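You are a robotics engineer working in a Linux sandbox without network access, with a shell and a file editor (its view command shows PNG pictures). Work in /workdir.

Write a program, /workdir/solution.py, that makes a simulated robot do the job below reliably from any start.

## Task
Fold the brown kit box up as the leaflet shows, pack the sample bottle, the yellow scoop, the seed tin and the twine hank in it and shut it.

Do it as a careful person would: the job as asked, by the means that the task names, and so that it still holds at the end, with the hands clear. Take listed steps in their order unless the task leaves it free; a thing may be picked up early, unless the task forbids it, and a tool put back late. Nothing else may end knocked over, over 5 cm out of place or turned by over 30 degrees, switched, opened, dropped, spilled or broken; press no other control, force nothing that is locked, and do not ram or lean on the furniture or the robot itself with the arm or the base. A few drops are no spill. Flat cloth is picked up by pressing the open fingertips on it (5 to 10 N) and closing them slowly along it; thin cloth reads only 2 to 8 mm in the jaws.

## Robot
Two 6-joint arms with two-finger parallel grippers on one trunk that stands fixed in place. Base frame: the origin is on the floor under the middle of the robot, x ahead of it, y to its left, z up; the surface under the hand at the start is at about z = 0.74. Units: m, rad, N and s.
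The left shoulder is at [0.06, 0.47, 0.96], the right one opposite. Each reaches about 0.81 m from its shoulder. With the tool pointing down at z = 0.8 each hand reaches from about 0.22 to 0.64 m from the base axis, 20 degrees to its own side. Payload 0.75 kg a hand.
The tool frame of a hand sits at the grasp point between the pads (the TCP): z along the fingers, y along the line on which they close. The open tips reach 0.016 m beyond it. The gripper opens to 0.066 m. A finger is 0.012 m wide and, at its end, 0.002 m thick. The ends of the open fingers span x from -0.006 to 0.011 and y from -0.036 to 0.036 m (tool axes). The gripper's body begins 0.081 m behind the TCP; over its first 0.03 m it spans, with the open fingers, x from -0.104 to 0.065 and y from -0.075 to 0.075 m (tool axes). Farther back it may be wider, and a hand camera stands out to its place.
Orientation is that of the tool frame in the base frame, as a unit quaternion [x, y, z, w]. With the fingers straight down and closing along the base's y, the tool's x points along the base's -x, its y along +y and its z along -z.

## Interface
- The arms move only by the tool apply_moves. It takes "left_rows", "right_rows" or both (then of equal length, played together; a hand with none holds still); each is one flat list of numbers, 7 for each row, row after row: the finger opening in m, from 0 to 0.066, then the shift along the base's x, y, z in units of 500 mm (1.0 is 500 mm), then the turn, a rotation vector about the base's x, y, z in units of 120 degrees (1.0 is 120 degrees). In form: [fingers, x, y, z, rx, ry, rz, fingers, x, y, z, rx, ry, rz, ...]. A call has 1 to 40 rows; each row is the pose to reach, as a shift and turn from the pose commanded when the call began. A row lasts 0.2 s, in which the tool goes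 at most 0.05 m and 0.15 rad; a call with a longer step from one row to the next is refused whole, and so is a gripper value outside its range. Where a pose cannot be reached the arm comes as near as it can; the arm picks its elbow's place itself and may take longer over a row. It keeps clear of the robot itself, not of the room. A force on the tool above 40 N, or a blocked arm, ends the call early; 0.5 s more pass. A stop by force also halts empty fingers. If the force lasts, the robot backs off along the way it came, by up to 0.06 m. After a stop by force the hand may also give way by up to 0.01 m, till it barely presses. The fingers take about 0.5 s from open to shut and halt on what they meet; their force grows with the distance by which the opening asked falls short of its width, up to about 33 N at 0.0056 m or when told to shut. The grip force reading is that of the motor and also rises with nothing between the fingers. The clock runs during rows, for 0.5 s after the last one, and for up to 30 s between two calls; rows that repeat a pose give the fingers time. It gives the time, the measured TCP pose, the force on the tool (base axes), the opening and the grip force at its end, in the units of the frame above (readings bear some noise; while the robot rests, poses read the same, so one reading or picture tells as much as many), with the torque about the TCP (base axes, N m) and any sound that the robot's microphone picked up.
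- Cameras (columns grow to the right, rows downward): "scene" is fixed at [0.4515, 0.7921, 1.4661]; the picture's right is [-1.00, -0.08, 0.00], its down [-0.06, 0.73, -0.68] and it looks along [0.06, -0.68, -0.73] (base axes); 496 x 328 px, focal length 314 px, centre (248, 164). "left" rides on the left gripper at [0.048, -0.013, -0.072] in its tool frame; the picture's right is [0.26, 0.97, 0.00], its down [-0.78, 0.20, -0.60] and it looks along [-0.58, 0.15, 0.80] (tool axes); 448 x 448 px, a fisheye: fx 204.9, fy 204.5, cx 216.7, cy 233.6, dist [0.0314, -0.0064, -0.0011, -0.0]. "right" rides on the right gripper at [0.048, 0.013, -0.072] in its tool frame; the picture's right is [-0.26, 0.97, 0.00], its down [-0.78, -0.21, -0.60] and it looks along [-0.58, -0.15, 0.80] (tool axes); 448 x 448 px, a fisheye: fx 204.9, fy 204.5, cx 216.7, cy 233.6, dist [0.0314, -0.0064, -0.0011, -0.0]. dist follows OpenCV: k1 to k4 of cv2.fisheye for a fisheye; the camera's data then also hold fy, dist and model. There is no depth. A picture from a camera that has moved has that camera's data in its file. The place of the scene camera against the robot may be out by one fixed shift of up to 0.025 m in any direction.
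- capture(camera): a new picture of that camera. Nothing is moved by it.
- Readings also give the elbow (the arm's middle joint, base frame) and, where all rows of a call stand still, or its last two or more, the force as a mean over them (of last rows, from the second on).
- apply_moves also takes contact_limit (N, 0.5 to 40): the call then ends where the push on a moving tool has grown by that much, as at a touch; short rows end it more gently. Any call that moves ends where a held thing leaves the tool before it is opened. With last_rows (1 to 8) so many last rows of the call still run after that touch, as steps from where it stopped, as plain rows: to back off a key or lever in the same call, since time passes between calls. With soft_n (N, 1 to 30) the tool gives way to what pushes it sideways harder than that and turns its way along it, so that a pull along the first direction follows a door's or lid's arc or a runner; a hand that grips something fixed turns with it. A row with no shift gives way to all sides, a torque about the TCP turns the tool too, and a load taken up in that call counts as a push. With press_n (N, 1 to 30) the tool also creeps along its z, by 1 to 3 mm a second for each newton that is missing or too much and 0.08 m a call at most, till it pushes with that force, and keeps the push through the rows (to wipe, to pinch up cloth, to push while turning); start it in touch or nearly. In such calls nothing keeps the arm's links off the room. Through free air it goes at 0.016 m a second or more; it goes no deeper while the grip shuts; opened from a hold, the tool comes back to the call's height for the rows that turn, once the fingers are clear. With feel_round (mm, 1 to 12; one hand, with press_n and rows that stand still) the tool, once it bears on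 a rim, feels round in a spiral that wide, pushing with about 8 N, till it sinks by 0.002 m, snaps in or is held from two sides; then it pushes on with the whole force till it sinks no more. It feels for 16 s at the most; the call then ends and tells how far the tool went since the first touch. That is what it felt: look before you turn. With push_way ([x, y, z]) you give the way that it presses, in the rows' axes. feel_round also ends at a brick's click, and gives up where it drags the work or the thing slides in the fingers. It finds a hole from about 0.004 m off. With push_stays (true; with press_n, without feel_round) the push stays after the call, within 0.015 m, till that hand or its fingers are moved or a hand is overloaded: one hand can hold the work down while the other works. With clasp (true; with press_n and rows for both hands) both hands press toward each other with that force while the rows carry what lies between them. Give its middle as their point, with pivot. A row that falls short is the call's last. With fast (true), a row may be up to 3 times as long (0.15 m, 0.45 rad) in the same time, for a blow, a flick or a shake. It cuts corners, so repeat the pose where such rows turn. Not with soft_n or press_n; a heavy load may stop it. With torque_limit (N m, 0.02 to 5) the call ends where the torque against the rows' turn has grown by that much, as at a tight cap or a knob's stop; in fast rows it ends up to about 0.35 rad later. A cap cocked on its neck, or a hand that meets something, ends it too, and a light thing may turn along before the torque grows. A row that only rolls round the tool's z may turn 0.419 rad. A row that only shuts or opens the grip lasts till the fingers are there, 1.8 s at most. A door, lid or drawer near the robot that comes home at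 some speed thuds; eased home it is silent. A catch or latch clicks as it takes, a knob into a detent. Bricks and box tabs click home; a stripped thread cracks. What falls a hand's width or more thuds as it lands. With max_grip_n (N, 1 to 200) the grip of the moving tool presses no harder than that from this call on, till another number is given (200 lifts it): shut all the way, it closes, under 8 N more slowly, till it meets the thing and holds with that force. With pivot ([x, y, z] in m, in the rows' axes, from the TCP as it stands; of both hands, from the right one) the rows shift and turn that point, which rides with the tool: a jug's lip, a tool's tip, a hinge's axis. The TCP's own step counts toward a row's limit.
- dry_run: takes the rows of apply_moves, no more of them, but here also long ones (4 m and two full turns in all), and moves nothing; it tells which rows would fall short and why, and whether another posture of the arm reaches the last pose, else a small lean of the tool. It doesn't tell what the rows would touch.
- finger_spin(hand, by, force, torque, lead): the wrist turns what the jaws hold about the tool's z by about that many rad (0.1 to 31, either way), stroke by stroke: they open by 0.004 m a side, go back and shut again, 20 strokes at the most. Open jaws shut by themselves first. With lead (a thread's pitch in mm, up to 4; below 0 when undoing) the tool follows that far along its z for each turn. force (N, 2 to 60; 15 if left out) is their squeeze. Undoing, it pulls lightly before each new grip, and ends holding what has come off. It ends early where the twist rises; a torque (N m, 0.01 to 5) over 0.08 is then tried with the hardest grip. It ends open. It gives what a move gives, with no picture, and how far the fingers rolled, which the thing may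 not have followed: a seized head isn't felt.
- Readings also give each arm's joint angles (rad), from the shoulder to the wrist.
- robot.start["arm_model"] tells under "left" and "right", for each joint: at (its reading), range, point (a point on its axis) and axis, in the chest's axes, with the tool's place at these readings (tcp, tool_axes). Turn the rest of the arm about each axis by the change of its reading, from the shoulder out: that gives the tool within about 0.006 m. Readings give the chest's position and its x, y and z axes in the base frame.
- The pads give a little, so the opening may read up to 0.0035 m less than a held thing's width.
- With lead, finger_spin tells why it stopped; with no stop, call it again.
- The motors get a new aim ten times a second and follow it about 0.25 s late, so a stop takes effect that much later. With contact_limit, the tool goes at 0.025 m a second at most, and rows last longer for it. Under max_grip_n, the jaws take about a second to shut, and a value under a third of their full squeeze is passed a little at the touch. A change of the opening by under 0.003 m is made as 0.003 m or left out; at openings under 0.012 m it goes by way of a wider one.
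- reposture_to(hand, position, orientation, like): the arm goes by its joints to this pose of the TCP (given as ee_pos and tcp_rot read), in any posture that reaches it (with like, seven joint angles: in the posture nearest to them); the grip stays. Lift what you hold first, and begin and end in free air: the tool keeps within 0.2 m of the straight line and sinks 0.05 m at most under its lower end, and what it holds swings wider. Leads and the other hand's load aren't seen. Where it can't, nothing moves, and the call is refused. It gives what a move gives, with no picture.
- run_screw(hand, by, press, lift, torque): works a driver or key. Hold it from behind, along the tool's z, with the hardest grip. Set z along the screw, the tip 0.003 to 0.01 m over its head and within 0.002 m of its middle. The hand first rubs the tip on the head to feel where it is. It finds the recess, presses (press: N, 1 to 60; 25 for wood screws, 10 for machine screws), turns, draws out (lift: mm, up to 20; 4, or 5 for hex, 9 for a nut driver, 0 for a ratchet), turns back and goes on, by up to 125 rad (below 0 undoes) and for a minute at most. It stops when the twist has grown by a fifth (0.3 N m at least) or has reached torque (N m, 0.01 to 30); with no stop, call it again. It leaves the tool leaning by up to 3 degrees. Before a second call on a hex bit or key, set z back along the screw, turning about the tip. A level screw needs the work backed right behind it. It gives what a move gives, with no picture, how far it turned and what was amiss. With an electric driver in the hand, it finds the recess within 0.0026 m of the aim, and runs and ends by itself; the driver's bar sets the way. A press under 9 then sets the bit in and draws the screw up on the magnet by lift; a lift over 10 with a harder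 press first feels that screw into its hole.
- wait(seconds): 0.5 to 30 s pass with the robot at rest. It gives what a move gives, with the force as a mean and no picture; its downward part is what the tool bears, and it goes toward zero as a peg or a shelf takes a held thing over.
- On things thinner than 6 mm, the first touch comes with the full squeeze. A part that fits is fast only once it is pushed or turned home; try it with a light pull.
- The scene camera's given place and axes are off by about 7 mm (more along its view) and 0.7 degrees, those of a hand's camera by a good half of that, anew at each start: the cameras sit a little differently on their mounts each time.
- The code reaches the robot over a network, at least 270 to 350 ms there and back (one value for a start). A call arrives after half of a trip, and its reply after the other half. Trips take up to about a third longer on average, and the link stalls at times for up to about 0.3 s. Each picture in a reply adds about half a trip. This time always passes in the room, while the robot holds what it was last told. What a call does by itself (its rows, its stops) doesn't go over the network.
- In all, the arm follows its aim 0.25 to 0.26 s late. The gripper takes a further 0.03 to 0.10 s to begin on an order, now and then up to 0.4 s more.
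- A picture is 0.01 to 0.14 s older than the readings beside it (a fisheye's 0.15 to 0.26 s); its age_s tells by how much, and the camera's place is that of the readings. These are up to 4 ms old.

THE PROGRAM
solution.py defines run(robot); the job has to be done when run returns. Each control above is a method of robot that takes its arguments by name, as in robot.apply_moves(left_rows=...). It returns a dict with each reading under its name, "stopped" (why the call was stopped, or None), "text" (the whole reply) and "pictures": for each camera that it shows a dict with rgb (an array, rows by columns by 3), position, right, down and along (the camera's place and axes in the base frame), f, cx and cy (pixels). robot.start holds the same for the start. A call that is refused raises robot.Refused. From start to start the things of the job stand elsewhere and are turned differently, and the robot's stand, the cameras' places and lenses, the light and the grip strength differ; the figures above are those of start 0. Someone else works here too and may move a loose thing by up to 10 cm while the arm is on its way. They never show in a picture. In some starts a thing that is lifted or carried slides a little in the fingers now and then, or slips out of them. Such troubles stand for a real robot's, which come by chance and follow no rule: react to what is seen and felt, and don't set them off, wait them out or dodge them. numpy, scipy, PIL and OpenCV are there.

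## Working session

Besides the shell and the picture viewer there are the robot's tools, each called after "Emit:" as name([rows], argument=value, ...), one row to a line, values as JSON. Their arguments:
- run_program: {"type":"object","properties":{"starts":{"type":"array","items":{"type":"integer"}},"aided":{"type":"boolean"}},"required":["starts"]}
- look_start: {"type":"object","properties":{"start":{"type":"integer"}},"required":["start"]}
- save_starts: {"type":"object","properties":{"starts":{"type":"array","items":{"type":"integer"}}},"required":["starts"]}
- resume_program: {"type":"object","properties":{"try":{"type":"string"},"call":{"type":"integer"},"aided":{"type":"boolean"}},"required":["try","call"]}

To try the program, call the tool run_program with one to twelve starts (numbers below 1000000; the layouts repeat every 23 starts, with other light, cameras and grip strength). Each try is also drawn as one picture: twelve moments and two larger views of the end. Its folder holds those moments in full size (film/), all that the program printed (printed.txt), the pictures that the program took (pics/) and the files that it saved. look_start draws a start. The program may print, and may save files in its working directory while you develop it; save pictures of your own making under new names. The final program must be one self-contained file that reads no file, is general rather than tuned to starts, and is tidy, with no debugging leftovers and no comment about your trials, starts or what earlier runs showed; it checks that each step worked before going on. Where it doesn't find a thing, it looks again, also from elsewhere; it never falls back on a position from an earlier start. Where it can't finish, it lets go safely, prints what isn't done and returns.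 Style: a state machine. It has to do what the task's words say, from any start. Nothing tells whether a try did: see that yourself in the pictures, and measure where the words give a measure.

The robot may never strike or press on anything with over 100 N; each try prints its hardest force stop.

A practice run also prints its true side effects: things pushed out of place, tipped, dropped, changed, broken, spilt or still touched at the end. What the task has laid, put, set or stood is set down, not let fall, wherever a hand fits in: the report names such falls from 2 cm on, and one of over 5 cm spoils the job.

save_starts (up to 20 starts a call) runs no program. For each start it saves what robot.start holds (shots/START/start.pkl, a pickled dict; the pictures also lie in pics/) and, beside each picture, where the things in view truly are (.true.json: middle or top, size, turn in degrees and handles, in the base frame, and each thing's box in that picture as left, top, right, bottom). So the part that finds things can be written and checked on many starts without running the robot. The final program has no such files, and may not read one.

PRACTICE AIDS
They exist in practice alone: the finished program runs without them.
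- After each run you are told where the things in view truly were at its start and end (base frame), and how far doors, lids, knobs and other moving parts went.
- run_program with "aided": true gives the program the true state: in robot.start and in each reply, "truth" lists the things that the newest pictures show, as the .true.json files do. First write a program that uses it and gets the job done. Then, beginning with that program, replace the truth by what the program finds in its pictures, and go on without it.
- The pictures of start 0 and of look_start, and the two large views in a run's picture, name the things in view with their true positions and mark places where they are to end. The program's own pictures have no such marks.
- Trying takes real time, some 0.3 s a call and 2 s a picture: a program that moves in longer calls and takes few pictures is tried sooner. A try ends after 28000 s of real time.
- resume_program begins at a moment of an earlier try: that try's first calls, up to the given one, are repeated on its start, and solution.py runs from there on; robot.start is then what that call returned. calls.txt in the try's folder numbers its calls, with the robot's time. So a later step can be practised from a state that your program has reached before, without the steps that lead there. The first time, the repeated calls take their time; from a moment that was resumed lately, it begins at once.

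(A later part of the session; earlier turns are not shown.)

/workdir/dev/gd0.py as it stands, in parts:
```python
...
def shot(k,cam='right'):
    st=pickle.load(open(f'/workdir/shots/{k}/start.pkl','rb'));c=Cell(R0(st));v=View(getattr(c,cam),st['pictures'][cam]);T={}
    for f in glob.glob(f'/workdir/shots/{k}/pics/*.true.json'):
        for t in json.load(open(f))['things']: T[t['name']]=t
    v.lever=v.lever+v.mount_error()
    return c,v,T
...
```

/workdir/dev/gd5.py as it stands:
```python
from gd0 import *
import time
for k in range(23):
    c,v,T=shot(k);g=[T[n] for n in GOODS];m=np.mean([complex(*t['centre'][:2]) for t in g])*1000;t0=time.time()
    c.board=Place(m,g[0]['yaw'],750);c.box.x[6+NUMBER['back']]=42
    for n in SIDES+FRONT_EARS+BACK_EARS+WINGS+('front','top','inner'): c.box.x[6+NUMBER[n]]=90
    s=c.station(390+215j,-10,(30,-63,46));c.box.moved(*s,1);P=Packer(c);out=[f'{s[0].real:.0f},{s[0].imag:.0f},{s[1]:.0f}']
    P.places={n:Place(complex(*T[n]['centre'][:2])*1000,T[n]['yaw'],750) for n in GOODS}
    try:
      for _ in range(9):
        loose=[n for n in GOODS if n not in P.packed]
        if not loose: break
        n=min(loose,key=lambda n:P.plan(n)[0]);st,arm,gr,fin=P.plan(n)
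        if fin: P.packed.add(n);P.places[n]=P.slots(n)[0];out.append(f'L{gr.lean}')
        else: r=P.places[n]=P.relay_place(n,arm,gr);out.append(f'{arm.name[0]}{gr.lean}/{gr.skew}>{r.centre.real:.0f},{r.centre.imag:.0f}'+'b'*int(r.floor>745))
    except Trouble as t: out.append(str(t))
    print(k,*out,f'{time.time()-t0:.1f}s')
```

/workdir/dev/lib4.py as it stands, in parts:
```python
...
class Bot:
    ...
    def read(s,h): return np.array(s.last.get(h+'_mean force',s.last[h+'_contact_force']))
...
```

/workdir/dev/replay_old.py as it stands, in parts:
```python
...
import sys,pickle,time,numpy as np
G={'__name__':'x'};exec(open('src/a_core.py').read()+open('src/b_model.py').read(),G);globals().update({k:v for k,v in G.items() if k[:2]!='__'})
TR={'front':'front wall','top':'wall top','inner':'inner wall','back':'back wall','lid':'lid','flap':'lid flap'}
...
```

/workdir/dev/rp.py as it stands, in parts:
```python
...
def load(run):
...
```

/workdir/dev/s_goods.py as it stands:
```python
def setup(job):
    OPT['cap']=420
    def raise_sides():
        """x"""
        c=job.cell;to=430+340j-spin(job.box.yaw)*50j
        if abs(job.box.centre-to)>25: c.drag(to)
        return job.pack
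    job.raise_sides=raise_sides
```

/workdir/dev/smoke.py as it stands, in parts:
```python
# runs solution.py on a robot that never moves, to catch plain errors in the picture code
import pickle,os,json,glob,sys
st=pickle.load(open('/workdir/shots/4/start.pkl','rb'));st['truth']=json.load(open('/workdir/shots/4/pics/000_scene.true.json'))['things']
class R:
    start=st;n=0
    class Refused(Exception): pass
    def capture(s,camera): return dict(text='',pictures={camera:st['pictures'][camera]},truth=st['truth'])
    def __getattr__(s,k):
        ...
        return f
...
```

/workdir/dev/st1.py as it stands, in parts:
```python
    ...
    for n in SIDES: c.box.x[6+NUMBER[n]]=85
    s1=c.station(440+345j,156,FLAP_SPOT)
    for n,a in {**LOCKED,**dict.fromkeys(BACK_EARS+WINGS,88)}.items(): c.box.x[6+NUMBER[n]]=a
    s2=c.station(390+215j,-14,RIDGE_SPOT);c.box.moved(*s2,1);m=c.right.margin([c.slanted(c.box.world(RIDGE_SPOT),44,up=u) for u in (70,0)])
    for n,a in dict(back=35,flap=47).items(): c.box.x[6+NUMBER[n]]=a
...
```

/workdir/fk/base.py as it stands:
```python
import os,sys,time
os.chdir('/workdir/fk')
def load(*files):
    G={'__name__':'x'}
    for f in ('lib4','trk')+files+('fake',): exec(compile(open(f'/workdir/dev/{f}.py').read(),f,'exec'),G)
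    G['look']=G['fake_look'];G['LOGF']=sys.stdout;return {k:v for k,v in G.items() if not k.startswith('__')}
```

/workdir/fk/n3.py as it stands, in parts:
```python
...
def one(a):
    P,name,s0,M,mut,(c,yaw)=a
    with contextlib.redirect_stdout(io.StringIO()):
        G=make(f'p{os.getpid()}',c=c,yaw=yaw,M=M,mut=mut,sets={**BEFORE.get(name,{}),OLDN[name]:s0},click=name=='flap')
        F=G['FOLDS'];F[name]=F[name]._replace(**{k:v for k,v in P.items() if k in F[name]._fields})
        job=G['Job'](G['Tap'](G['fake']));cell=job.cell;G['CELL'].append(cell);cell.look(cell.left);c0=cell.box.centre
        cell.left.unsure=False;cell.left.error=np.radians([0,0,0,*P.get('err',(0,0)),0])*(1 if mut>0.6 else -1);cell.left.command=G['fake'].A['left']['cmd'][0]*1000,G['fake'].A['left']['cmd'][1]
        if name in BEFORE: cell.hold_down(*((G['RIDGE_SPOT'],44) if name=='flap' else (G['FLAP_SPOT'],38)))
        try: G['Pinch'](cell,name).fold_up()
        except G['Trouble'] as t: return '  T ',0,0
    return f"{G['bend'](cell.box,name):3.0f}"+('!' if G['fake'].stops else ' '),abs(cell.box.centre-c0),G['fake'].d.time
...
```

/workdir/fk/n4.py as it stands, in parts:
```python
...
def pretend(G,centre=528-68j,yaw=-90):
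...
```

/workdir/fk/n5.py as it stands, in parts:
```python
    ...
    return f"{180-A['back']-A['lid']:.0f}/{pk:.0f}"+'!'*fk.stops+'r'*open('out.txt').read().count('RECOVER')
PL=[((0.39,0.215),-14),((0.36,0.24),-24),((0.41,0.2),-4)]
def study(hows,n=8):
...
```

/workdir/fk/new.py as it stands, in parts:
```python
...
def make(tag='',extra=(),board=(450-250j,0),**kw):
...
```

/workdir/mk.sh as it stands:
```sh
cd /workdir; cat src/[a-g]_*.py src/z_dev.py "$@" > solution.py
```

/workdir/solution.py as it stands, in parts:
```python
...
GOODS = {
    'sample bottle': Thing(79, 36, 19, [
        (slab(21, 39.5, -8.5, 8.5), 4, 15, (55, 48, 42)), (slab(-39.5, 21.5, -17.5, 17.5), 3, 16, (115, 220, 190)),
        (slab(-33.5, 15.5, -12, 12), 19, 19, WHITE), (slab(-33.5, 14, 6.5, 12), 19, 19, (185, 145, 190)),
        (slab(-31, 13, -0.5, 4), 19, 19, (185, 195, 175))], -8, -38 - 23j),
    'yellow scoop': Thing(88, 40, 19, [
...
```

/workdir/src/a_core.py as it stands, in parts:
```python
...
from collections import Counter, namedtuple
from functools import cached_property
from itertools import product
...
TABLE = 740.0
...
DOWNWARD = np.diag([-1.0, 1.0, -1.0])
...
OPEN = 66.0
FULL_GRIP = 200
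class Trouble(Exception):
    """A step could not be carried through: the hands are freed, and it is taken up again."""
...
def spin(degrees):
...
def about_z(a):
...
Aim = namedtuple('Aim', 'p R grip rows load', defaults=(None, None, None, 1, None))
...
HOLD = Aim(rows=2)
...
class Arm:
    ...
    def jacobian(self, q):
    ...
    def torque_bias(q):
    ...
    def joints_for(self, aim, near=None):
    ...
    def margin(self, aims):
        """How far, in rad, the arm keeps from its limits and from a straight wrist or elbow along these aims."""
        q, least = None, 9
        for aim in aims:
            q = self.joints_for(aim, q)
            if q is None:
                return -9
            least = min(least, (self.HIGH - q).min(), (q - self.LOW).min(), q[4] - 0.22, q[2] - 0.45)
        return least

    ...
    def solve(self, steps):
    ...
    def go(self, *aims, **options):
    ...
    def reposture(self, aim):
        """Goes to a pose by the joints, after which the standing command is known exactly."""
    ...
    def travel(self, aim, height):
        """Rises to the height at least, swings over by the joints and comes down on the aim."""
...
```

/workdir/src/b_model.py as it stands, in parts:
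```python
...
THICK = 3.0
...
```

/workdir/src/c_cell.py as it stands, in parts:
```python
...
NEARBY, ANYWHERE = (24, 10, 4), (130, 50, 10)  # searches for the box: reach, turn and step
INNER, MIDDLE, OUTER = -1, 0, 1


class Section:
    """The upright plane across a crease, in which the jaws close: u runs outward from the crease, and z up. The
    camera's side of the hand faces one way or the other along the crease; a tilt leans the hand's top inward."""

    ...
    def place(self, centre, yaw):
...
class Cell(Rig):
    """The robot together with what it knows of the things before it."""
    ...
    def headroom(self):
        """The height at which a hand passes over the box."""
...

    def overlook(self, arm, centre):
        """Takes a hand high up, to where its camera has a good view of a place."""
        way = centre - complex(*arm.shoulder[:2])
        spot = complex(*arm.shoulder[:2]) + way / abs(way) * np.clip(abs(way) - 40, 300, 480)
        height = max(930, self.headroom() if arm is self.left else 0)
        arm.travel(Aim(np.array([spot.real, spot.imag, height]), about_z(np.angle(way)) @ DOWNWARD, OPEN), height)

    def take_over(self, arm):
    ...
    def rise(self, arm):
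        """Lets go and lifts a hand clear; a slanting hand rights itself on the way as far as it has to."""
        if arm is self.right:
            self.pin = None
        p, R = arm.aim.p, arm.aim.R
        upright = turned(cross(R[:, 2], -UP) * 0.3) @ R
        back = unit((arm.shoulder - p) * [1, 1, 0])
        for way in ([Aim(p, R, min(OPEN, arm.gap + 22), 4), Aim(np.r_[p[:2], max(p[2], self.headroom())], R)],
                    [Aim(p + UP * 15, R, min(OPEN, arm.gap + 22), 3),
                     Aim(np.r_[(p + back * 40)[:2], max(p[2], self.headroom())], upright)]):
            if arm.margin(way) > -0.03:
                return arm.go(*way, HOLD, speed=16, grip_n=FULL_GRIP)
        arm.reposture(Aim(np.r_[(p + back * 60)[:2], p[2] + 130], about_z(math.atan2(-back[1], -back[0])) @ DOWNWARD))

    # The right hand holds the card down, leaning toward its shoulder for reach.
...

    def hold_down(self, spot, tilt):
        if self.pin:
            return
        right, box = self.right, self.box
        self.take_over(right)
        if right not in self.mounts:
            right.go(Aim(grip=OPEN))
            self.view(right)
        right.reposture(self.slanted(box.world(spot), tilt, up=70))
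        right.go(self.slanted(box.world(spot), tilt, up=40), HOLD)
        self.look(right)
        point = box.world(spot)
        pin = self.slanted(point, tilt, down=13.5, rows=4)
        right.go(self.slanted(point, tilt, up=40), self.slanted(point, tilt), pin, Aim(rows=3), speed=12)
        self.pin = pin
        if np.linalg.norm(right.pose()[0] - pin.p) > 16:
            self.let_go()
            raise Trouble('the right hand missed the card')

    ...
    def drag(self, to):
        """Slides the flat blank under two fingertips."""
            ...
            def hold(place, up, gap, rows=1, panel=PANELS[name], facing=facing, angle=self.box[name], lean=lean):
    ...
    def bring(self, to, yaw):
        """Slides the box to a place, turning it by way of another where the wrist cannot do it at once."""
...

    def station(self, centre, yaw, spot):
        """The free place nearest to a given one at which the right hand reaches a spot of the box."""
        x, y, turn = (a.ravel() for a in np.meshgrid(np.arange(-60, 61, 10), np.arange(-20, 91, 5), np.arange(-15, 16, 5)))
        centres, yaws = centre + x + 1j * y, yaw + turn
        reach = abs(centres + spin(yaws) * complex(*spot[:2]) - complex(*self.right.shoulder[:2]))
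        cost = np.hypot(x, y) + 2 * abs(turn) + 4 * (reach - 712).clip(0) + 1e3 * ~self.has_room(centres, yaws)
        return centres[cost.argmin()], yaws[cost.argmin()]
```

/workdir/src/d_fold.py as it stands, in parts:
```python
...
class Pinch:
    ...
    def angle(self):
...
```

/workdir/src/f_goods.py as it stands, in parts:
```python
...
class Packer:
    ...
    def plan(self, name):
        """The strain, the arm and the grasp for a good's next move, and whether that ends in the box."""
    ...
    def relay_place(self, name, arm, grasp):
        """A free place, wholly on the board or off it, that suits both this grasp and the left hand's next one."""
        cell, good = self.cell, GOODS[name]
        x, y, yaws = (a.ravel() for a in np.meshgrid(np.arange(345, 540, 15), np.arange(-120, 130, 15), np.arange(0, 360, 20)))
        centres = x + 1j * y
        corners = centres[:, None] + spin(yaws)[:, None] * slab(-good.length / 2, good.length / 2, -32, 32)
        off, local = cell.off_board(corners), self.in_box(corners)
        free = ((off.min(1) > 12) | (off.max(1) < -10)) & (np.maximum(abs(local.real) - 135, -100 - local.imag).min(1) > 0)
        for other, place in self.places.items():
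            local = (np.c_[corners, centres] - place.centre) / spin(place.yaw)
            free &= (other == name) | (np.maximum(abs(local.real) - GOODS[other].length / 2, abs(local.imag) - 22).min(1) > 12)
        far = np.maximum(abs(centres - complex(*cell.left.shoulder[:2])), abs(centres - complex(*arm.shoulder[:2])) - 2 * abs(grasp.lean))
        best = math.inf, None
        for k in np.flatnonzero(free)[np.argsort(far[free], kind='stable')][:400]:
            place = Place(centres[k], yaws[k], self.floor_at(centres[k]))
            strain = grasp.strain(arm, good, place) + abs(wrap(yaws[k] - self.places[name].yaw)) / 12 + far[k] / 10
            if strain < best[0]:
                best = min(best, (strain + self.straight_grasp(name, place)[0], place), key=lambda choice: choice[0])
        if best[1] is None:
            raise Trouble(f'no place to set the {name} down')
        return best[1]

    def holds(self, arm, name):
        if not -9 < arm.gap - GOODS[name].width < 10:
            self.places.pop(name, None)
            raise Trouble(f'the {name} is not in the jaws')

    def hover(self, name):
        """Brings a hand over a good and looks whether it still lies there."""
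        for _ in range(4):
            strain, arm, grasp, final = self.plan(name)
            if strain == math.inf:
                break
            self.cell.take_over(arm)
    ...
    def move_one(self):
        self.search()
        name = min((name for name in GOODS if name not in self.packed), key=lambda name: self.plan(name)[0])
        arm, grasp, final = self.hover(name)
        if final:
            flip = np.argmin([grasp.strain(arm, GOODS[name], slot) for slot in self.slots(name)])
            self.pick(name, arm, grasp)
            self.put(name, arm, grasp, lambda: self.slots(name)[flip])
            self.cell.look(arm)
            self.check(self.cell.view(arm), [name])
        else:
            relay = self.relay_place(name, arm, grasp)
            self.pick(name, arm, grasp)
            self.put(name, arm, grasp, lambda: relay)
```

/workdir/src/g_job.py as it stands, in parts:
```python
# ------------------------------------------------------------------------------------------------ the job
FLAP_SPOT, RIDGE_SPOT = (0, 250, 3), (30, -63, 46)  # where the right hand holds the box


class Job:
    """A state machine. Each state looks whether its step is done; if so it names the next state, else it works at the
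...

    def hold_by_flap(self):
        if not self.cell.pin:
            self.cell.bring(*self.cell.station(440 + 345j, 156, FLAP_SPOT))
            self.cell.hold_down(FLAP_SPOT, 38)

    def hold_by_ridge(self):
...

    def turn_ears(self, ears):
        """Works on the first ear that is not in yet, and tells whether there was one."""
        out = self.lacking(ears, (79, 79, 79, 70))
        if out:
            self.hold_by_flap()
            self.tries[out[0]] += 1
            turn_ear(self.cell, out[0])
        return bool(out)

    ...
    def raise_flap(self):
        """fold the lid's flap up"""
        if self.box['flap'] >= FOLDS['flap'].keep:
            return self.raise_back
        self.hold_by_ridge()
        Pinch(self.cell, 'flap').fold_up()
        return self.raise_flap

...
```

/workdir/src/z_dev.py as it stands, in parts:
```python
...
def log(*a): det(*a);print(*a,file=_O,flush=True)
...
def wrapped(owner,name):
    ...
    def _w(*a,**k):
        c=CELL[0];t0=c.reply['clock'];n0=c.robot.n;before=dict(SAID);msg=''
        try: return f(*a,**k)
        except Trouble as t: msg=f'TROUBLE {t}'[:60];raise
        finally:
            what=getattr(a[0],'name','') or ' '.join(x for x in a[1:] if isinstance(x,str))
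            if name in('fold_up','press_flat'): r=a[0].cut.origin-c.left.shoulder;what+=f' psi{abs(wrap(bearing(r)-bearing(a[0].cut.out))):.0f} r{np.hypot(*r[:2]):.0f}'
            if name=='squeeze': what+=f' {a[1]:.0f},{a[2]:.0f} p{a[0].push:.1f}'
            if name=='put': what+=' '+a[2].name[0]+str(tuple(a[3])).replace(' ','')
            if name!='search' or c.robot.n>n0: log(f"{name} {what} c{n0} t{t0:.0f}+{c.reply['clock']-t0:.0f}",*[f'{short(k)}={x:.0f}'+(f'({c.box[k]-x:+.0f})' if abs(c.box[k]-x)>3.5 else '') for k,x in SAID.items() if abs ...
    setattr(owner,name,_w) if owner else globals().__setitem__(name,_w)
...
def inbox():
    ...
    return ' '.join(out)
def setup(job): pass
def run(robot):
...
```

```bash
cd /workdir && cat > fk/n1.py <<'E'
import sys;sys.path.insert(0,'/workdir/fk')
from new import *
from n4 import pretend
k=int(sys.argv[1]);c,yaw=[((0.42,0.25),30),((0.35,0.2),-100),((0.48,0.3),170),((0.3,0.15),80)][k%4]
G=make(k,c=c,yaw=yaw,M=[1.0,1.3][k//4%2],board=(528-68j,-90));pretend(G)
G['run'](G['fake'])
print(open('out.txt').read())
E
(python fk/n1.py 0 > fk/a.txt 2>&1 & python fk/n1.py 5 > fk/b.txt 2>&1; wait); cat fk/a.txt; grep -v squeeze fk/b.txt | tail -42
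```

```text
   STOP  [array([ 36., -35.,   5.])] [ 0.8  1.   0.5  0.3  1.3 -0.9]
   STOP  [array([-35.,  33.,  -8.])] [ 0.8  1.   0.5  0.3  1.3 -0.8]
   STOP  [array([-36.,  34., -10.])] [ 0.8  1.   0.5  0.3  1.4 -0.8]
   STOP  [array([-48.,  45., -14.])] [ 0.8  1.   0.5  0.3  1.4 -0.8]
   STOP  [array([-34.,  32., -13.])] [ 0.8  1.   0.5  0.3  1.4 -0.8]
   STOP  [array([-46.,  43., -14.])] [ 0.8  1.   0.4  0.3  1.4 -0.8]
Not done: could not pack the goods, nor what follows it.
The left hand could not be parked.
drag  c3 t4+7 
fold_up left side psi107 r409 c8 t12+33 ls=77 
press_flat left side psi107 r407 c29 t45+26 ls=92 lfe=-49 lbe=-49 
carry  c45 t70+9 ls=90 
fold_up right side psi86 r478 c50 t79+42 rs=36 
fold_up right side psi86 r477 c78 t121+19 rs=75 
press_flat right side psi87 r477 c90 t140+26 rs=92 rfe=-48 rbe=-48 
carry  c106 t165+10 rs=89 
hold_down  c111 t176+7 
turn_ear right front ear c116 t183+16 rfe=92 
turn_ear left front ear c123 t199+20 lfe=92 
fold_up inner psi68 r432 c130 t219+32 T=36 
fold_up inner psi69 r430 c150 t251+16 T=49 
fold_up front psi74 r418 c161 t267+32 F=47 
roll  c180 t299+29 F=89 T=79 I=100 rs=90 
  ! heard: click, click
press_ridge  c198 t328+9 T=90 I=90 
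turn_ear right back ear c204 t337+23 rbe=91 
turn_ear left back ear c212 t360+20 lbe=91 
carry  c222 t386+12 
fold_up right wing psi85 r495 c227 t398+34 rw=94 
fold_up left wing psi73 r520 c247 t432+34 rw=91 lw=92 
carry  c268 t466+12 
hold_down  c273 t477+10 
fold_up flap psi80 r422 c279 t488+30 flap=40 
raise_back  c298 t518+16 B=41 rbe=89 lbe=89 
search  c307 t540+2 
  ! stopped in row 14: the force on the tool passed its limit
RECOVER in row 14: the force on the tool passed its limit
  ! stopped in row 5: the force on the tool passed its limit
  ! stopped in row 5: the force on the tool passed its limit
  ! stopped in row 5: the force on the tool passed its limit
  ! stopped in row 5: the force on the tool passed its limit
search  c314 t555+2 TROUBLE in row 5: the force on the tool passed its limit
RECOVER in row 5: the force on the tool passed its limit
  ! stopped in row 1: the force on the tool passed its limit
survey  c318 t562+1 TROUBLE in row 1: the force on the tool passed its limit
RECOVER out of the left hand's reach
RECOVER out of the left hand's reach
RECOVER out of the left hand's reach
RECOVER out of the left hand's reach
RECOVER out of the left hand's reach
RECOVER out of the left hand's reach
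RECOVER out of the left hand's reach
RECOVER out of the left hand's reach
RECOVER out of the left hand's reach
RECOVER out of the left hand's reach
RECOVER out of the left hand's reach
RECOVER out of the left hand's reach
RECOVER out of the left hand's reach
RECOVER out of the left hand's reach
RECOVER out of the left hand's reach
RECOVER out of the left hand's reach
RECOVER out of the left hand's reach
RECOVER out of the left hand's reach
RECOVER out of the left hand's reach
RECOVER out of the left hand's reach
end t567 F=90 T=91 I=90 B=41 flap=42 rs=90 rfe=90 rbe=89 rw=90 ls=90 lfe=90 lbe=89 lw=88 

turn_ear right back ear c322 t507+21 rbe=91 
turn_ear left back ear c330 t528+16 lbe=91 
carry  c340 t550+12 
fold_up right wing psi85 r497 c345 t562+34 rw=93 
fold_up left wing psi73 r520 c366 t597+34 rw=90 lw=91 
carry  c387 t630+12 
hold_down  c392 t642+10 
fold_up flap psi80 r420 c398 t653+40 flap=42 
raise_back  c423 t693+16 B=41 rbe=89 lbe=89 
search  c432 t715+2 
  ! stopped in row 14: the force on the tool passed its limit
RECOVER in row 14: the force on the tool passed its limit
  ! stopped in row 5: the force on the tool passed its limit
  ! stopped in row 5: the force on the tool passed its limit
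  ! stopped in row 5: the force on the tool passed its limit
  ! stopped in row 5: the force on the tool passed its limit
search  c439 t730+2 TROUBLE in row 5: the force on the tool passed its limit
RECOVER in row 5: the force on the tool passed its limit
  ! stopped in row 1: the force on the tool passed its limit
survey  c443 t737+1 TROUBLE in row 1: the force on the tool passed its limit
RECOVER out of the left hand's reach
RECOVER out of the left hand's reach
RECOVER out of the left hand's reach
RECOVER out of the left hand's reach
RECOVER out of the left hand's reach
RECOVER out of the left hand's reach
RECOVER out of the left hand's reach
RECOVER out of the left hand's reach
RECOVER out of the left hand's reach
RECOVER out of the left hand's reach
RECOVER out of the left hand's reach
RECOVER out of the left hand's reach
RECOVER out of the left hand's reach
RECOVER out of the left hand's reach
RECOVER out of the left hand's reach
RECOVER out of the left hand's reach
RECOVER out of the left hand's reach
RECOVER out of the left hand's reach
RECOVER out of the left hand's reach
RECOVER out of the left hand's reach
end t742 F=90 T=90 I=90 B=41 flap=42 rs=90 rfe=90 rbe=89 rw=89 ls=90 lfe=90 lbe=89 lw=87 
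```

```bash
cd /workdir && cat > dev/q2.py <<'E'
import sys;sys.path.insert(0,'/workdir/dev')
from rp import *
import re
class R: pass
r=R();r.start=pickle.load(open('/workdir/shots/0/start.pkl','rb'));c=Cell(r);a=c.left
for rr in (450,500,520,540,560,570,580,590,600):
    q=a.joints_for(Aim(np.array([60+rr,470,750.]),DOWNWARD));J=a.jacobian(q)
    print(rr,q[2].round(2),[np.linalg.norm(np.linalg.solve(J.T,a.FRICTION*s+a.torque_bias(q))[:3]).round() for s in ([0,1,-1,0,1,0],[0,-1,1,0,-1,0],[0,1,1,0,1,0],[0,-1,-1,0,0,0])])
out=[]
for f in glob.glob('/workdir/runs/*/log.pkl'):
    try: L=pickle.load(open(f,'rb'))
    except: continue
    for e in L:
        l=e.get('last') if isinstance(e,dict) else None
        if l:
            for h in('left','right'):
                q=l[h+'_joint angles']
                if q[3]<0.95: out.append((round(q[3],2),round(float(np.linalg.norm(l[h+'_contact_force'])))))
print(sorted(set(out)))
E
python dev/q2.py
```

```text
450 1.66 [np.float64(14.0), np.float64(16.0), np.float64(4.0), np.float64(7.0)]
500 1.4 [np.float64(16.0), np.float64(19.0), np.float64(4.0), np.float64(7.0)]
520 1.27 [np.float64(17.0), np.float64(21.0), np.float64(4.0), np.float64(6.0)]
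540 1.14 [np.float64(19.0), np.float64(24.0), np.float64(4.0), np.float64(6.0)]
560 0.98 [np.float64(23.0), np.float64(28.0), np.float64(5.0), np.float64(6.0)]
570 0.89 [np.float64(26.0), np.float64(31.0), np.float64(6.0), np.float64(6.0)]
580 0.78 [np.float64(30.0), np.float64(37.0), np.float64(7.0), np.float64(6.0)]
590 0.65 [np.float64(38.0), np.float64(47.0), np.float64(8.0), np.float64(6.0)]
600 0.47 [np.float64(63.0), np.float64(77.0), np.float64(14.0), np.float64(7.0)]
[(0.21, 4), (0.23, 6), (0.24, 7), (0.25, 9), (0.63, 29), (0.65, 33), (0.72, 25), (0.74, 24), (0.74, 28), (0.74, 32), (0.75, 14), (0.75, 29), (0.76, 4), (0.76, 5), (0.76, 6), (0.76, 7), (0.76, 8), (0.76, 9), (0.76, 19), (0.76, 27), (0.76, 28), (0.76, 30), (0.77, 2), (0.77, 3), (0.77, 4), (0.77, 5), (0.77, 6), (0.77, 7), (0.77, 12), (0.77, 26), (0.77, 29), (0.77, 30), (0.77, 36), (0.78, 6), (0.78, 8), (0.78, 10), (0.78, 12), (0.78, 22), (0.78, 27), (0.78, 28), (0.79, 28), (0.8, 27), (0.8, 28), (0.81, 17), (0.81, 25), (0.81, 26), (0.81, 28), (0.81, 37), (0.82, 4), (0.82, 6), (0.82, 15), (0.82, 20), (0.82, 28), (0.83, 6), (0.83, 7), (0.83, 12), (0.83, 21), (0.84, 6), (0.84, 7), (0.84, 8), (0.84, 9), (0.84, 10), (0.84, 12), (0.84, 25), (0.84, 28), (0.84, 29), (0.84, 30), (0.84, 32), (0.85, 7), (0.85, 26), (0.86, 4), (0.86, 5), (0.86, 25), (0.86, 26), (0.87, 0), (0.87, 27), (0.87, 31), (0.88, 7), (0.88, 12), (0.89, 26), (0.9, 4), (0.9, 5), (0.9, 6), (0.9, 27), (0.91, 4), (0.91, 5), (0.92, 6), (0.92, 20), (0.92, 21), (0.92, 22), (0.92, 23), (0.92, 24), (0.92, 25), (0.93, 24), (0.93, 25), (0.94, 22), (0.94, 39), (0.95, 9), (0.95, 10), (0.95, 12), (0.95, 24), (0.95, 25), (0.95, 28)]
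```

```bash
cd /workdir && python - <<'E'
p='src/a_core.py';s=open(p).read()
s=s.replace("q[2] - 0.45)","q[2] - 0.76)")
open(p,'w').write(s)
p='src/c_cell.py';s=open(p).read()
s=s.replace('''    def overlook(self, arm, centre):
        """Takes a hand high up, to where its camera has a good view of a place."""
        way = centre - complex(*arm.shoulder[:2])
        spot = complex(*arm.shoulder[:2]) + way / abs(way) * np.clip(abs(way) - 40, 300, 480)
        height = max(930, self.headroom() if arm is self.left else 0)
        arm.travel(Aim(np.array([spot.real, spot.imag, height]), about_z(np.angle(way)) @ DOWNWARD, OPEN), height)
''','''    def lookout(self, arm, centre):
        """A pose high up, from which a hand's camera has a good view of a place."""
        way = centre - complex(*arm.shoulder[:2])
        spot = complex(*arm.shoulder[:2]) + way / abs(way) * np.clip(abs(way) - 40, 300, 480)
        height = max(930, self.headroom() if arm is self.left else 0)
        return Aim(np.array([spot.real, spot.imag, height]), about_z(np.angle(way)) @ DOWNWARD, OPEN)

    def overlook(self, arm, centre):
        aim = self.lookout(arm, centre)
        arm.travel(aim, aim.p[2])
''')
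s=s.replace('''            if arm.margin(way) > -0.03:
                return arm.go(*way, HOLD, speed=16, grip_n=FULL_GRIP)
        arm.reposture(Aim(np.r_[(p + back * 60)[:2], p[2] + 130], about_z(math.atan2(-back[1], -back[0])) @ DOWNWARD))
''','''            if arm.margin(way) > -0.06:
                with suppress(Trouble):
                    return arm.go(*way, HOLD, speed=16, grip_n=FULL_GRIP)
        arm.reposture(self.lookout(arm, complex(*p[:2])))
''')
open(p,'w').write(s)
p='src/a_core.py';s=open(p).read()
s=s.replace("from functools import","from contextlib import suppress\nfrom functools import")
open(p,'w').write(s)
E
python dev/st1.py | cut -d'|' -f2- | sort | uniq -c | grep -v board; python dev/gd5.py | cut -c1-220
```

```text
      1  420+420j 156 | 370+225j -9 roomTrue pin0.13 poke-0.08 behind0.52
      1  430+345j 156 | 390+215j -14 roomTrue pin0.16 poke0.00 behind0.60
     21  440+345j 156 | 390+215j -14 roomTrue pin0.16 poke0.00 behind0.60
0 390,215,-10 r0/0>345,0 L0 r-25/0>345,30 L0 r-35/0>360,45 L0 r-45/-20>345,60 L0 2.6s
1 390,215,-10 r0/0>345,15 L0 r0/0>345,30 L0 r-5/0>345,15 L0 r-10/0>345,15 L0 1.4s
2 390,215,-10 r0/0>345,0 L0 r0/0>345,-15 L0 r0/0>345,0 L0 r0/0>345,0 L0 2.9s
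3 390,215,-10 no place to set the seed tin down 0.3s
4 390,215,-10 L-5 L25 r0/0>345,-15b L0 r-5/0>345,-15b L0 1.3s
5 390,215,-10 r0/0>345,0 L0 r0/0>345,0 L0 r0/0>345,0 L0 r-10/0>345,15 L0 2.5s
6 390,215,-10 r0/0>345,15 L0 r0/0>345,0 L0 r0/0>345,0 L0 r0/0>345,0 L0 2.6s
7 390,215,-10 r0/0>345,0 L0 r0/0>345,-15 L0 r0/0>345,0 L0 r0/0>345,0 L0 3.2s
8 390,215,-10 r0/0>345,0 L0 r0/0>345,0 L0 r0/0>345,0 L0 r0/0>345,-15 L0 2.5s
9 390,215,-10 L-15 r0/0>345,-60b L-15 r0/0>345,-75b L-15 r0/0>345,-75b L-10 1.3s
10 380,220,-5 L0 L0 L0 L-25 0.1s
11 390,215,-10 L10 r0/0>390,-30b L-5 r-20/0>390,-15b L-5 r-40/0>375,0b L0 1.6s
12 390,215,-10 r0/0>345,15 L0 r0/0>345,0 L0 r0/0>345,0 L0 r0/0>345,0 L0 2.3s
13 390,215,-10 L15 r-10/0>345,15 L0 r-40/0>345,45 L0 l-45/0>345,75 L0 1.6s
14 390,215,-10 L0 L25 r0/0>345,-15b L0 r0/0>345,-15b L0 1.2s
15 390,215,-10 r0/0>345,0 L0 r0/0>345,-15 L0 r0/0>345,0 L0 r0/0>345,0 L0 2.7s
16 390,215,-10 r0/0>345,0 L0 r0/0>345,0 L0 r0/0>345,0 L0 r0/0>345,0 L0 3.3s
17 390,215,-10 r0/0>345,0 L0 r-25/0>345,30 L0 r-30/0>345,30 L0 r-45/-10>345,60 L0 3.1s
18 390,215,-10 r0/0>345,0 L0 r0/0>345,15 L0 r15/0>345,-15 L0 r-5/-10>345,0 L0 2.7s
19 390,215,-10 r0/0>345,0 L0 r0/0>345,0 L0 r-10/0>345,15 L0 r-15/0>345,15 L0 3.5s
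20 390,215,-10 r0/0>345,0 L0 r0/0>345,0 L0 r0/0>345,0 L0 r0/0>345,0 L0 2.7s
21 390,215,-10 r0/0>345,0 L0 r0/0>345,0 L0 r0/0>345,15 L0 r0/0>345,0 L0 1.9s
22 390,215,-10 r0/0>345,0 L0 r0/0>345,0 L0 r0/0>345,0 L0 r0/0>345,0 L0 1.8s
```

```bash
cd /workdir && cat dev/gd5.py; python - <<'E'
import sys;sys.path.insert(0,'/workdir/dev')
from gd0 import *
for k in (3,13,17):
    c,v,T=shot(k);print(k,[(n[-5:],np.round(np.array(t['centre'][:2])*1000),t['yaw']) for n,t in T.items() if n in GOODS or 'board' in n])
E
```

```text
from gd0 import *
import time
for k in range(23):
    c,v,T=shot(k);g=[T[n] for n in GOODS];m=np.mean([complex(*t['centre'][:2]) for t in g])*1000;t0=time.time()
    c.board=Place(m,g[0]['yaw'],750);c.box.x[6+NUMBER['back']]=42
    for n in SIDES+FRONT_EARS+BACK_EARS+WINGS+('front','top','inner'): c.box.x[6+NUMBER[n]]=90
    s=c.station(390+215j,-10,(30,-63,46));c.box.moved(*s,1);P=Packer(c);out=[f'{s[0].real:.0f},{s[0].imag:.0f},{s[1]:.0f}']
    P.places={n:Place(complex(*T[n]['centre'][:2])*1000,T[n]['yaw'],750) for n in GOODS}
    try:
      for _ in range(9):
        loose=[n for n in GOODS if n not in P.packed]
        if not loose: break
        n=min(loose,key=lambda n:P.plan(n)[0]);st,arm,gr,fin=P.plan(n)
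        if fin: P.packed.add(n);P.places[n]=P.slots(n)[0];out.append(f'L{gr.lean}')
        else: r=P.places[n]=P.relay_place(n,arm,gr);out.append(f'{arm.name[0]}{gr.lean}/{gr.skew}>{r.centre.real:.0f},{r.centre.imag:.0f}'+'b'*int(r.floor>745))
    except Trouble as t: out.append(str(t))
    print(k,*out,f'{time.time()-t0:.1f}s')
3 [('ottle', array([431., -17.]), 16.0), ('scoop', array([534.,  12.]), 16.0), ('d tin', array([ 446., -101.]), 16.0), (' hank', array([552., -71.]), 16.0)]
13 [('ottle', array([485.,  26.]), -5.0), ('scoop', array([591.,  17.]), -5.0), ('d tin', array([469., -58.]), -5.0), (' hank', array([578., -67.]), -5.0), ('board', array([527., -23.]), -5.0)]
17 [('ottle', array([611., -46.]), -109.0), ('scoop', array([ 576., -147.]), -109.0), ('d tin', array([534., -11.]), -109.0), (' hank', array([ 498., -115.]), -109.0)]
```

```bash
cd /workdir && python - <<'E'
p='src/f_goods.py';s=open(p).read()
s=s.replace("""        if best[1] is None:
            raise Trouble(f'no place to set the {name} down')
        return best[1]
""","""        return best[1]

    def next_good(self):
        \"\"\"The good that is easiest to move, of those that have somewhere to go.\"\"\"
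        plans = {name: self.plan(name) for name in GOODS if name not in self.packed}
        for name in sorted(plans, key=lambda name: plans[name][0]):
            _, arm, grasp, final = plans[name]
            if final or self.relay_place(name, arm, grasp):
                return name
        for name in plans:
            del self.places[name]
        raise Trouble('no good can be moved')
""")
s=s.replace("""        name = min((name for name in GOODS if name not in self.packed), key=lambda name: self.plan(name)[0])
""","""        name = self.next_good()
""")
s=s.replace("""        else:
            relay = self.relay_place(name, arm, grasp)
            self.pick""","""        elif relay := self.relay_place(name, arm, grasp):
            self.pick""")
open(p,'w').write(s)
p='dev/gd5.py';s=open(p).read()
s=s.replace("n=min(loose,key=lambda n:P.plan(n)[0]);","n=P.next_good();").replace("c.station(390+215j,-10,(30,-63,46))","c.station(*RIDGE_HOLD)")
open(p,'w').write(s)
p='src/c_cell.py';s=open(p).read()
s=s.replace("""    def station(self, centre, yaw, spot):
        \"\"\"The free place nearest to a given one at which the right hand reaches a spot of the box.\"\"\"
        x, y, turn = (a.ravel() for a in np.meshgrid(np.arange(-60, 61, 10), np.arange(-20, 91, 5), np.arange(-15, 16, 5)))""","""    def station(self, hold):
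        \"\"\"The free place nearest to a hold's own at which the right hand reaches its spot.\"\"\"
        x, y, turn = (a.ravel() for a in np.meshgrid(np.arange(-30, 61, 10), np.arange(-20, 91, 5), np.arange(-15, 16, 5)))""")
s=s.replace("""        centres, yaws = centre + x + 1j * y, yaw + turn
        reach = abs(centres + spin(yaws) * complex(*spot[:2])""","""        centres, yaws = hold.centre + x + 1j * y, hold.yaw + turn
        reach = abs(centres + spin(yaws) * complex(*hold.spot[:2])""").replace("(reach - 712)","(reach - hold.reach)")
s=s.replace("""    def hold_down(self, spot, tilt):
        if self.pin:
            return
        right, box = self.right, self.box
""","""    def hold_down(self, hold):
        if self.pin:
            return
        right, box, spot, tilt = self.right, self.box, hold.spot, hold.tilt
        self.bring(*self.station(hold))
""")
s=s.replace("""INNER, MIDDLE, OUTER = -1, 0, 1
""","""INNER, MIDDLE, OUTER = -1, 0, 1

# Where on the box the right hand holds it down, leaning by how much and reaching how far, and where the box then lies.
Hold = namedtuple('Hold', 'spot tilt reach centre yaw')
BY_FLAP, BY_RIDGE = Hold((0, 250, 3), 38, 712, 440 + 345j, 156), Hold((30, -63, 46), 44, 692, 380 + 205j, -16)
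""")
open(p,'w').write(s)
p='src/g_job.py';s=open(p).read()
a=s.index("    def hold_by_flap");b=s.index("    def turn_ears")
s=s[:a]+s[b:]
s=s.replace("self.hold_by_flap()","self.cell.hold_down(BY_FLAP)").replace("self.hold_by_ridge()","self.cell.hold_down(BY_RIDGE)").replace("FLAP_SPOT, RIDGE_SPOT = (0, 250, 3), (30, -63, 46)  # where the right hand holds the box\n\n\n","")
s=s.replace("            self.cell.hold_down(BY_FLAP)\n            self.clicks_before","            cell.hold_down(BY_FLAP)\n            self.clicks_before")
open(p,'w').write(s)
p='dev/gd5.py';s=open(p).read();open(p,'w').write(s.replace("c.station(*RIDGE_HOLD)","c.station(BY_RIDGE)"))
p='dev/st1.py';s=open(p).read();open(p,'w').write(s.replace("c.station(440+345j,156,FLAP_SPOT)","c.station(BY_FLAP)").replace("c.station(390+215j,-14,RIDGE_SPOT)","c.station(BY_RIDGE)").replace("RIDGE_SPOT","BY_RIDGE.spot"))
p='fk/n3.py';s=open(p).read();open(p,'w').write(s.replace("cell.hold_down(*((G['RIDGE_SPOT'],44) if name=='flap' else (G['FLAP_SPOT'],38)))","cell.bring=lambda *a:0;cell.board=G['Place'](450-250j,0,750);cell.hold_down(G['BY_RIDGE' if name=='flap' else 'BY_FLAP'])"))
p='fk/n5.py';s=open(p).read();open(p,'w').write(s.replace("PL=[((0.39,0.215),-14),((0.36,0.24),-24),((0.41,0.2),-4)]","PL=[((0.38,0.205),-16),((0.37,0.21),-21),((0.39,0.2),-11)]"))
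E
python dev/st1.py | cut -d'|' -f2- | sort | uniq -c | grep -v board; python dev/gd5.py | cut -c1-220 | grep -E "^(0|3|4|10|11|13|14|17|18|19) |no"
```

```text
      1  420+420j 156 | 350+220j -6 roomTrue pin0.15 poke0.04 behind0.44
      1  430+345j 156 | 380+205j -16 roomTrue pin0.12 poke0.17 behind0.60
     21  440+345j 156 | 380+205j -16 roomTrue pin0.12 poke0.17 behind0.60
0 380,205,-16 r0/0>345,0 L0 r-25/0>345,30 L0 r-35/0>360,45 L0 r-45/-20>345,45 L0 4.1s
3 380,205,-16 r-5/0>345,45 L0 r0/0>405,-30b L-15 r-25/0>345,75 L0 r-30/0>345,45 L0 2.4s
4 380,205,-16 L-5 L25 r0/0>345,-15b L0 r-5/0>345,-15b L0 1.7s
10 350,215,-1 L0 L0 L0 L-25 0.1s
11 380,205,-16 L10 r0/0>390,-30b L-5 r-20/0>390,-15b L-5 r-40/0>375,0b L0 2.0s
13 380,205,-16 L15 r-10/0>345,15 L0 r-40/0>345,45 L0 l-45/0>345,60 L0 2.5s
14 380,205,-16 L0 L25 r0/0>345,-15b L0 r0/0>345,-15b L0 1.7s
17 380,205,-16 r0/0>345,0 L0 r-25/0>345,30 L0 r-30/0>345,30 L0 r-45/-10>345,45 L0 4.2s
18 380,205,-16 r0/0>345,0 L0 r0/0>345,15 L0 r15/0>345,-15 L0 r-5/-10>345,0 L0 3.3s
19 380,205,-16 r0/0>345,0 L0 r0/0>345,0 L0 r-10/0>345,15 L0 r-15/0>345,15 L0 5.4s
```

```bash
cd /workdir && (python fk/n1.py 0 > fk/a.txt 2>&1 & python fk/n1.py 6 > fk/b.txt 2>&1; wait); tail -42 fk/a.txt | grep -v squeeze; grep -v squeeze fk/b.txt | tail -3;grep -c STOP fk/b.txt; grep RECOV fk/b.txt
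```

```text
fold_up inner psi68 r432 c130 t219+32 T=36 
hold_down  c150 t251+0 
fold_up inner psi69 r430 c150 t251+16 T=49 
hold_down  c161 t267+0 
fold_up front psi74 r418 c161 t267+32 F=47 
hold_down  c180 t299+0 
roll  c180 t299+29 F=89 T=79 I=100 rs=90 
  ! heard: click, click
press_ridge  c198 t328+9 T=90 I=90 
hold_down  c204 t337+0 
turn_ear right back ear c204 t337+23 rbe=91 
hold_down  c212 t360+0 
turn_ear left back ear c212 t360+20 lbe=91 
carry  c222 t386+12 
fold_up right wing psi85 r495 c227 t398+34 rw=94 
fold_up left wing psi73 r520 c247 t432+34 rw=91 lw=92 
carry  c268 t466+12 
hold_down  c268 t466+22 
fold_up flap psi80 r421 c279 t488+40 flap=44 
hold_down  c304 t527+0 
raise_back  c304 t527+16 B=41 rbe=89 lbe=89 
search  c313 t550+2 
put twine hank r(0,180,0) c318 t561+9 
put twine hank l(0,0,0) c328 t584+10 
put seed tin r(-25,180,0) c340 t608+9 
put seed tin l(0,0,0) c350 t632+11 
put yellow scoop r(-35,180,0) c362 t657+10 
put yellow scoop l(0,0,0) c372 t682+11 
put sample bottle r(-45,180,-20) c384 t706+9 
put sample bottle l(0,0,0) c394 t729+9 
hold_down  c402 t740+11 
push_over  c408 t751+16 B=90 L=62 rbe=90 lbe=90 
take_over  c415 t767+11 L=67 flap=51 
tuck  c421 t778+14 L=79 flap=105 
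press  c434 t792+15 L=90 flap=88 
end t815 F=90 T=90 I=91 B=90 L=90 flap=88 rs=90 rfe=90 rbe=90 rw=90 ls=90 lfe=90 lbe=90 lw=90 

press  c520 t914+18 L=91 flap=87 lw=90 
end t940 F=90 T=90 I=91 B=90 L=91 flap=87 rs=90 rfe=90 rbe=90 rw=90 ls=90 lfe=90 lbe=90 lw=90 

6
```

```bash
cd /workdir && python - <<'E'
p='src/z_dev.py';s=open(p).read()
s=s.replace("if name!='search' or c.robot.n>n0: log(","if c.robot.n>n0 or msg: (det if name in('squeeze','hold_down','search') and not msg else log)(")
s=s.replace("            if name=='squeeze':","            if name in('squeeze','tuck','press','take_over'): before={k:x for k,x in before.items() if k not in('back','lid','flap')}\n            if name=='put': msg+=inbox() if c.box.centre is not None and job_in_box(a) else ''\n            if name=='squeeze':")
s=s.replace("def setup(job): pass","def job_in_box(a): return a[1] in a[0].places and a[0].places[a[1]].floor==TABLE+THICK\ndef setup(job): pass")
open(p,'w').write(s)
import sys;sys.path.insert(0,'/workdir/dev')
from gd0 import *
L={}
for k in range(23):
    c,v,T=shot(k);L[k]=[complex(*np.round(np.array(T[n]['centre'][:2])*1000)) for n in GOODS]
open('dev/s_mix.py','w').write(f"LAY={ {k:[(int(z.real),int(z.imag)) for z in v] for k,v in L.items()} }\n"+'''
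def layout():
    return min(LAY,key=lambda k:sum(abs(complex(*TRUE[n]['centre'][:2])*1000-complex(*p)) for n,p in zip(GOODS,LAY[k]) if n in TRUE))
def setup(job):
    OPT['cap']=1400;log('layout',layout())
    if layout() not in (3,17,19,10): return
    OPT['cap']=520
    def raise_sides():
        """x"""
        c=job.cell;to=430+340j-spin(job.box.yaw)*50j
        if abs(job.box.centre-to)>25: c.drag(to)
        return job.pack
    job.raise_sides=raise_sides;job.shut_lid=None
''')
E
bash mk.sh dev/s_mix.py && python dev/smoke.py 16 | tail -15; python dev/smoke.py 3 | tail -8
```

```text
line 363, in move
    done = self.send(rows, options)
  File "solution.py", line 348, in send
    self.call('apply_moves', **{f'{arm.name}_rows': flat[arm][:count].ravel().tolist() for arm in rows}, **options)
    ~~~~~~~~~^^^^^^^^^^^^^^^^^^^^^^^^^^^^^^^^^^^^^^^^^^^^^^^^^^^^^^^^^^^^^^^^^^^^^^^^^^^^^^^^^^^^^^^^^^^^^^^^^^^^^^
  File "solution.py", line 319, in call
    self.reply = getattr(self.robot, tool)(**arguments)
                 ~~~~~~~~~~~~~~~~~~~~~~~~~^^^^^^^^^^^^^
  File "solution.py", line 2267, in f
    if CELL[0].reply['clock']>OPT.get('cap',1700): raise SystemError('time cap')
                                                   ^^^^^^^^^^^^^^^^^^^^^^^^^^^^^
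SystemError: time cap

end t1408 ttle:147,-307,19,46 coop:221,-230,19,46  tin:202,-372,19,46 hank:278,-293,19,46

   c332 rise r 166,-364,223 128,-309,222 e266 F1/-1 g66.0/66/0
   c334 overlook l 39,-67,285 1,-13,281 e141 F1/0 g66.0/66/0
 #111 survey  416,315,-35 d4,-7,-2 t0 F=-0(-7) B=-0(+16) rs=0(-7) ls=0(-8) 0.1s
survey  c333 t666+3 
   c336 rise l 39,-67,284 1,-13,281 e141 F1/0 g66.0/66/0
   c338 rise r 166,-364,223 128,-310,222 e266 F1/-1 g66.0/66/0
end t681 ttle:147,-307,19,46 coop:221,-230,19,46  tin:202,-372,19,46 hank:278,-293,19,46
```

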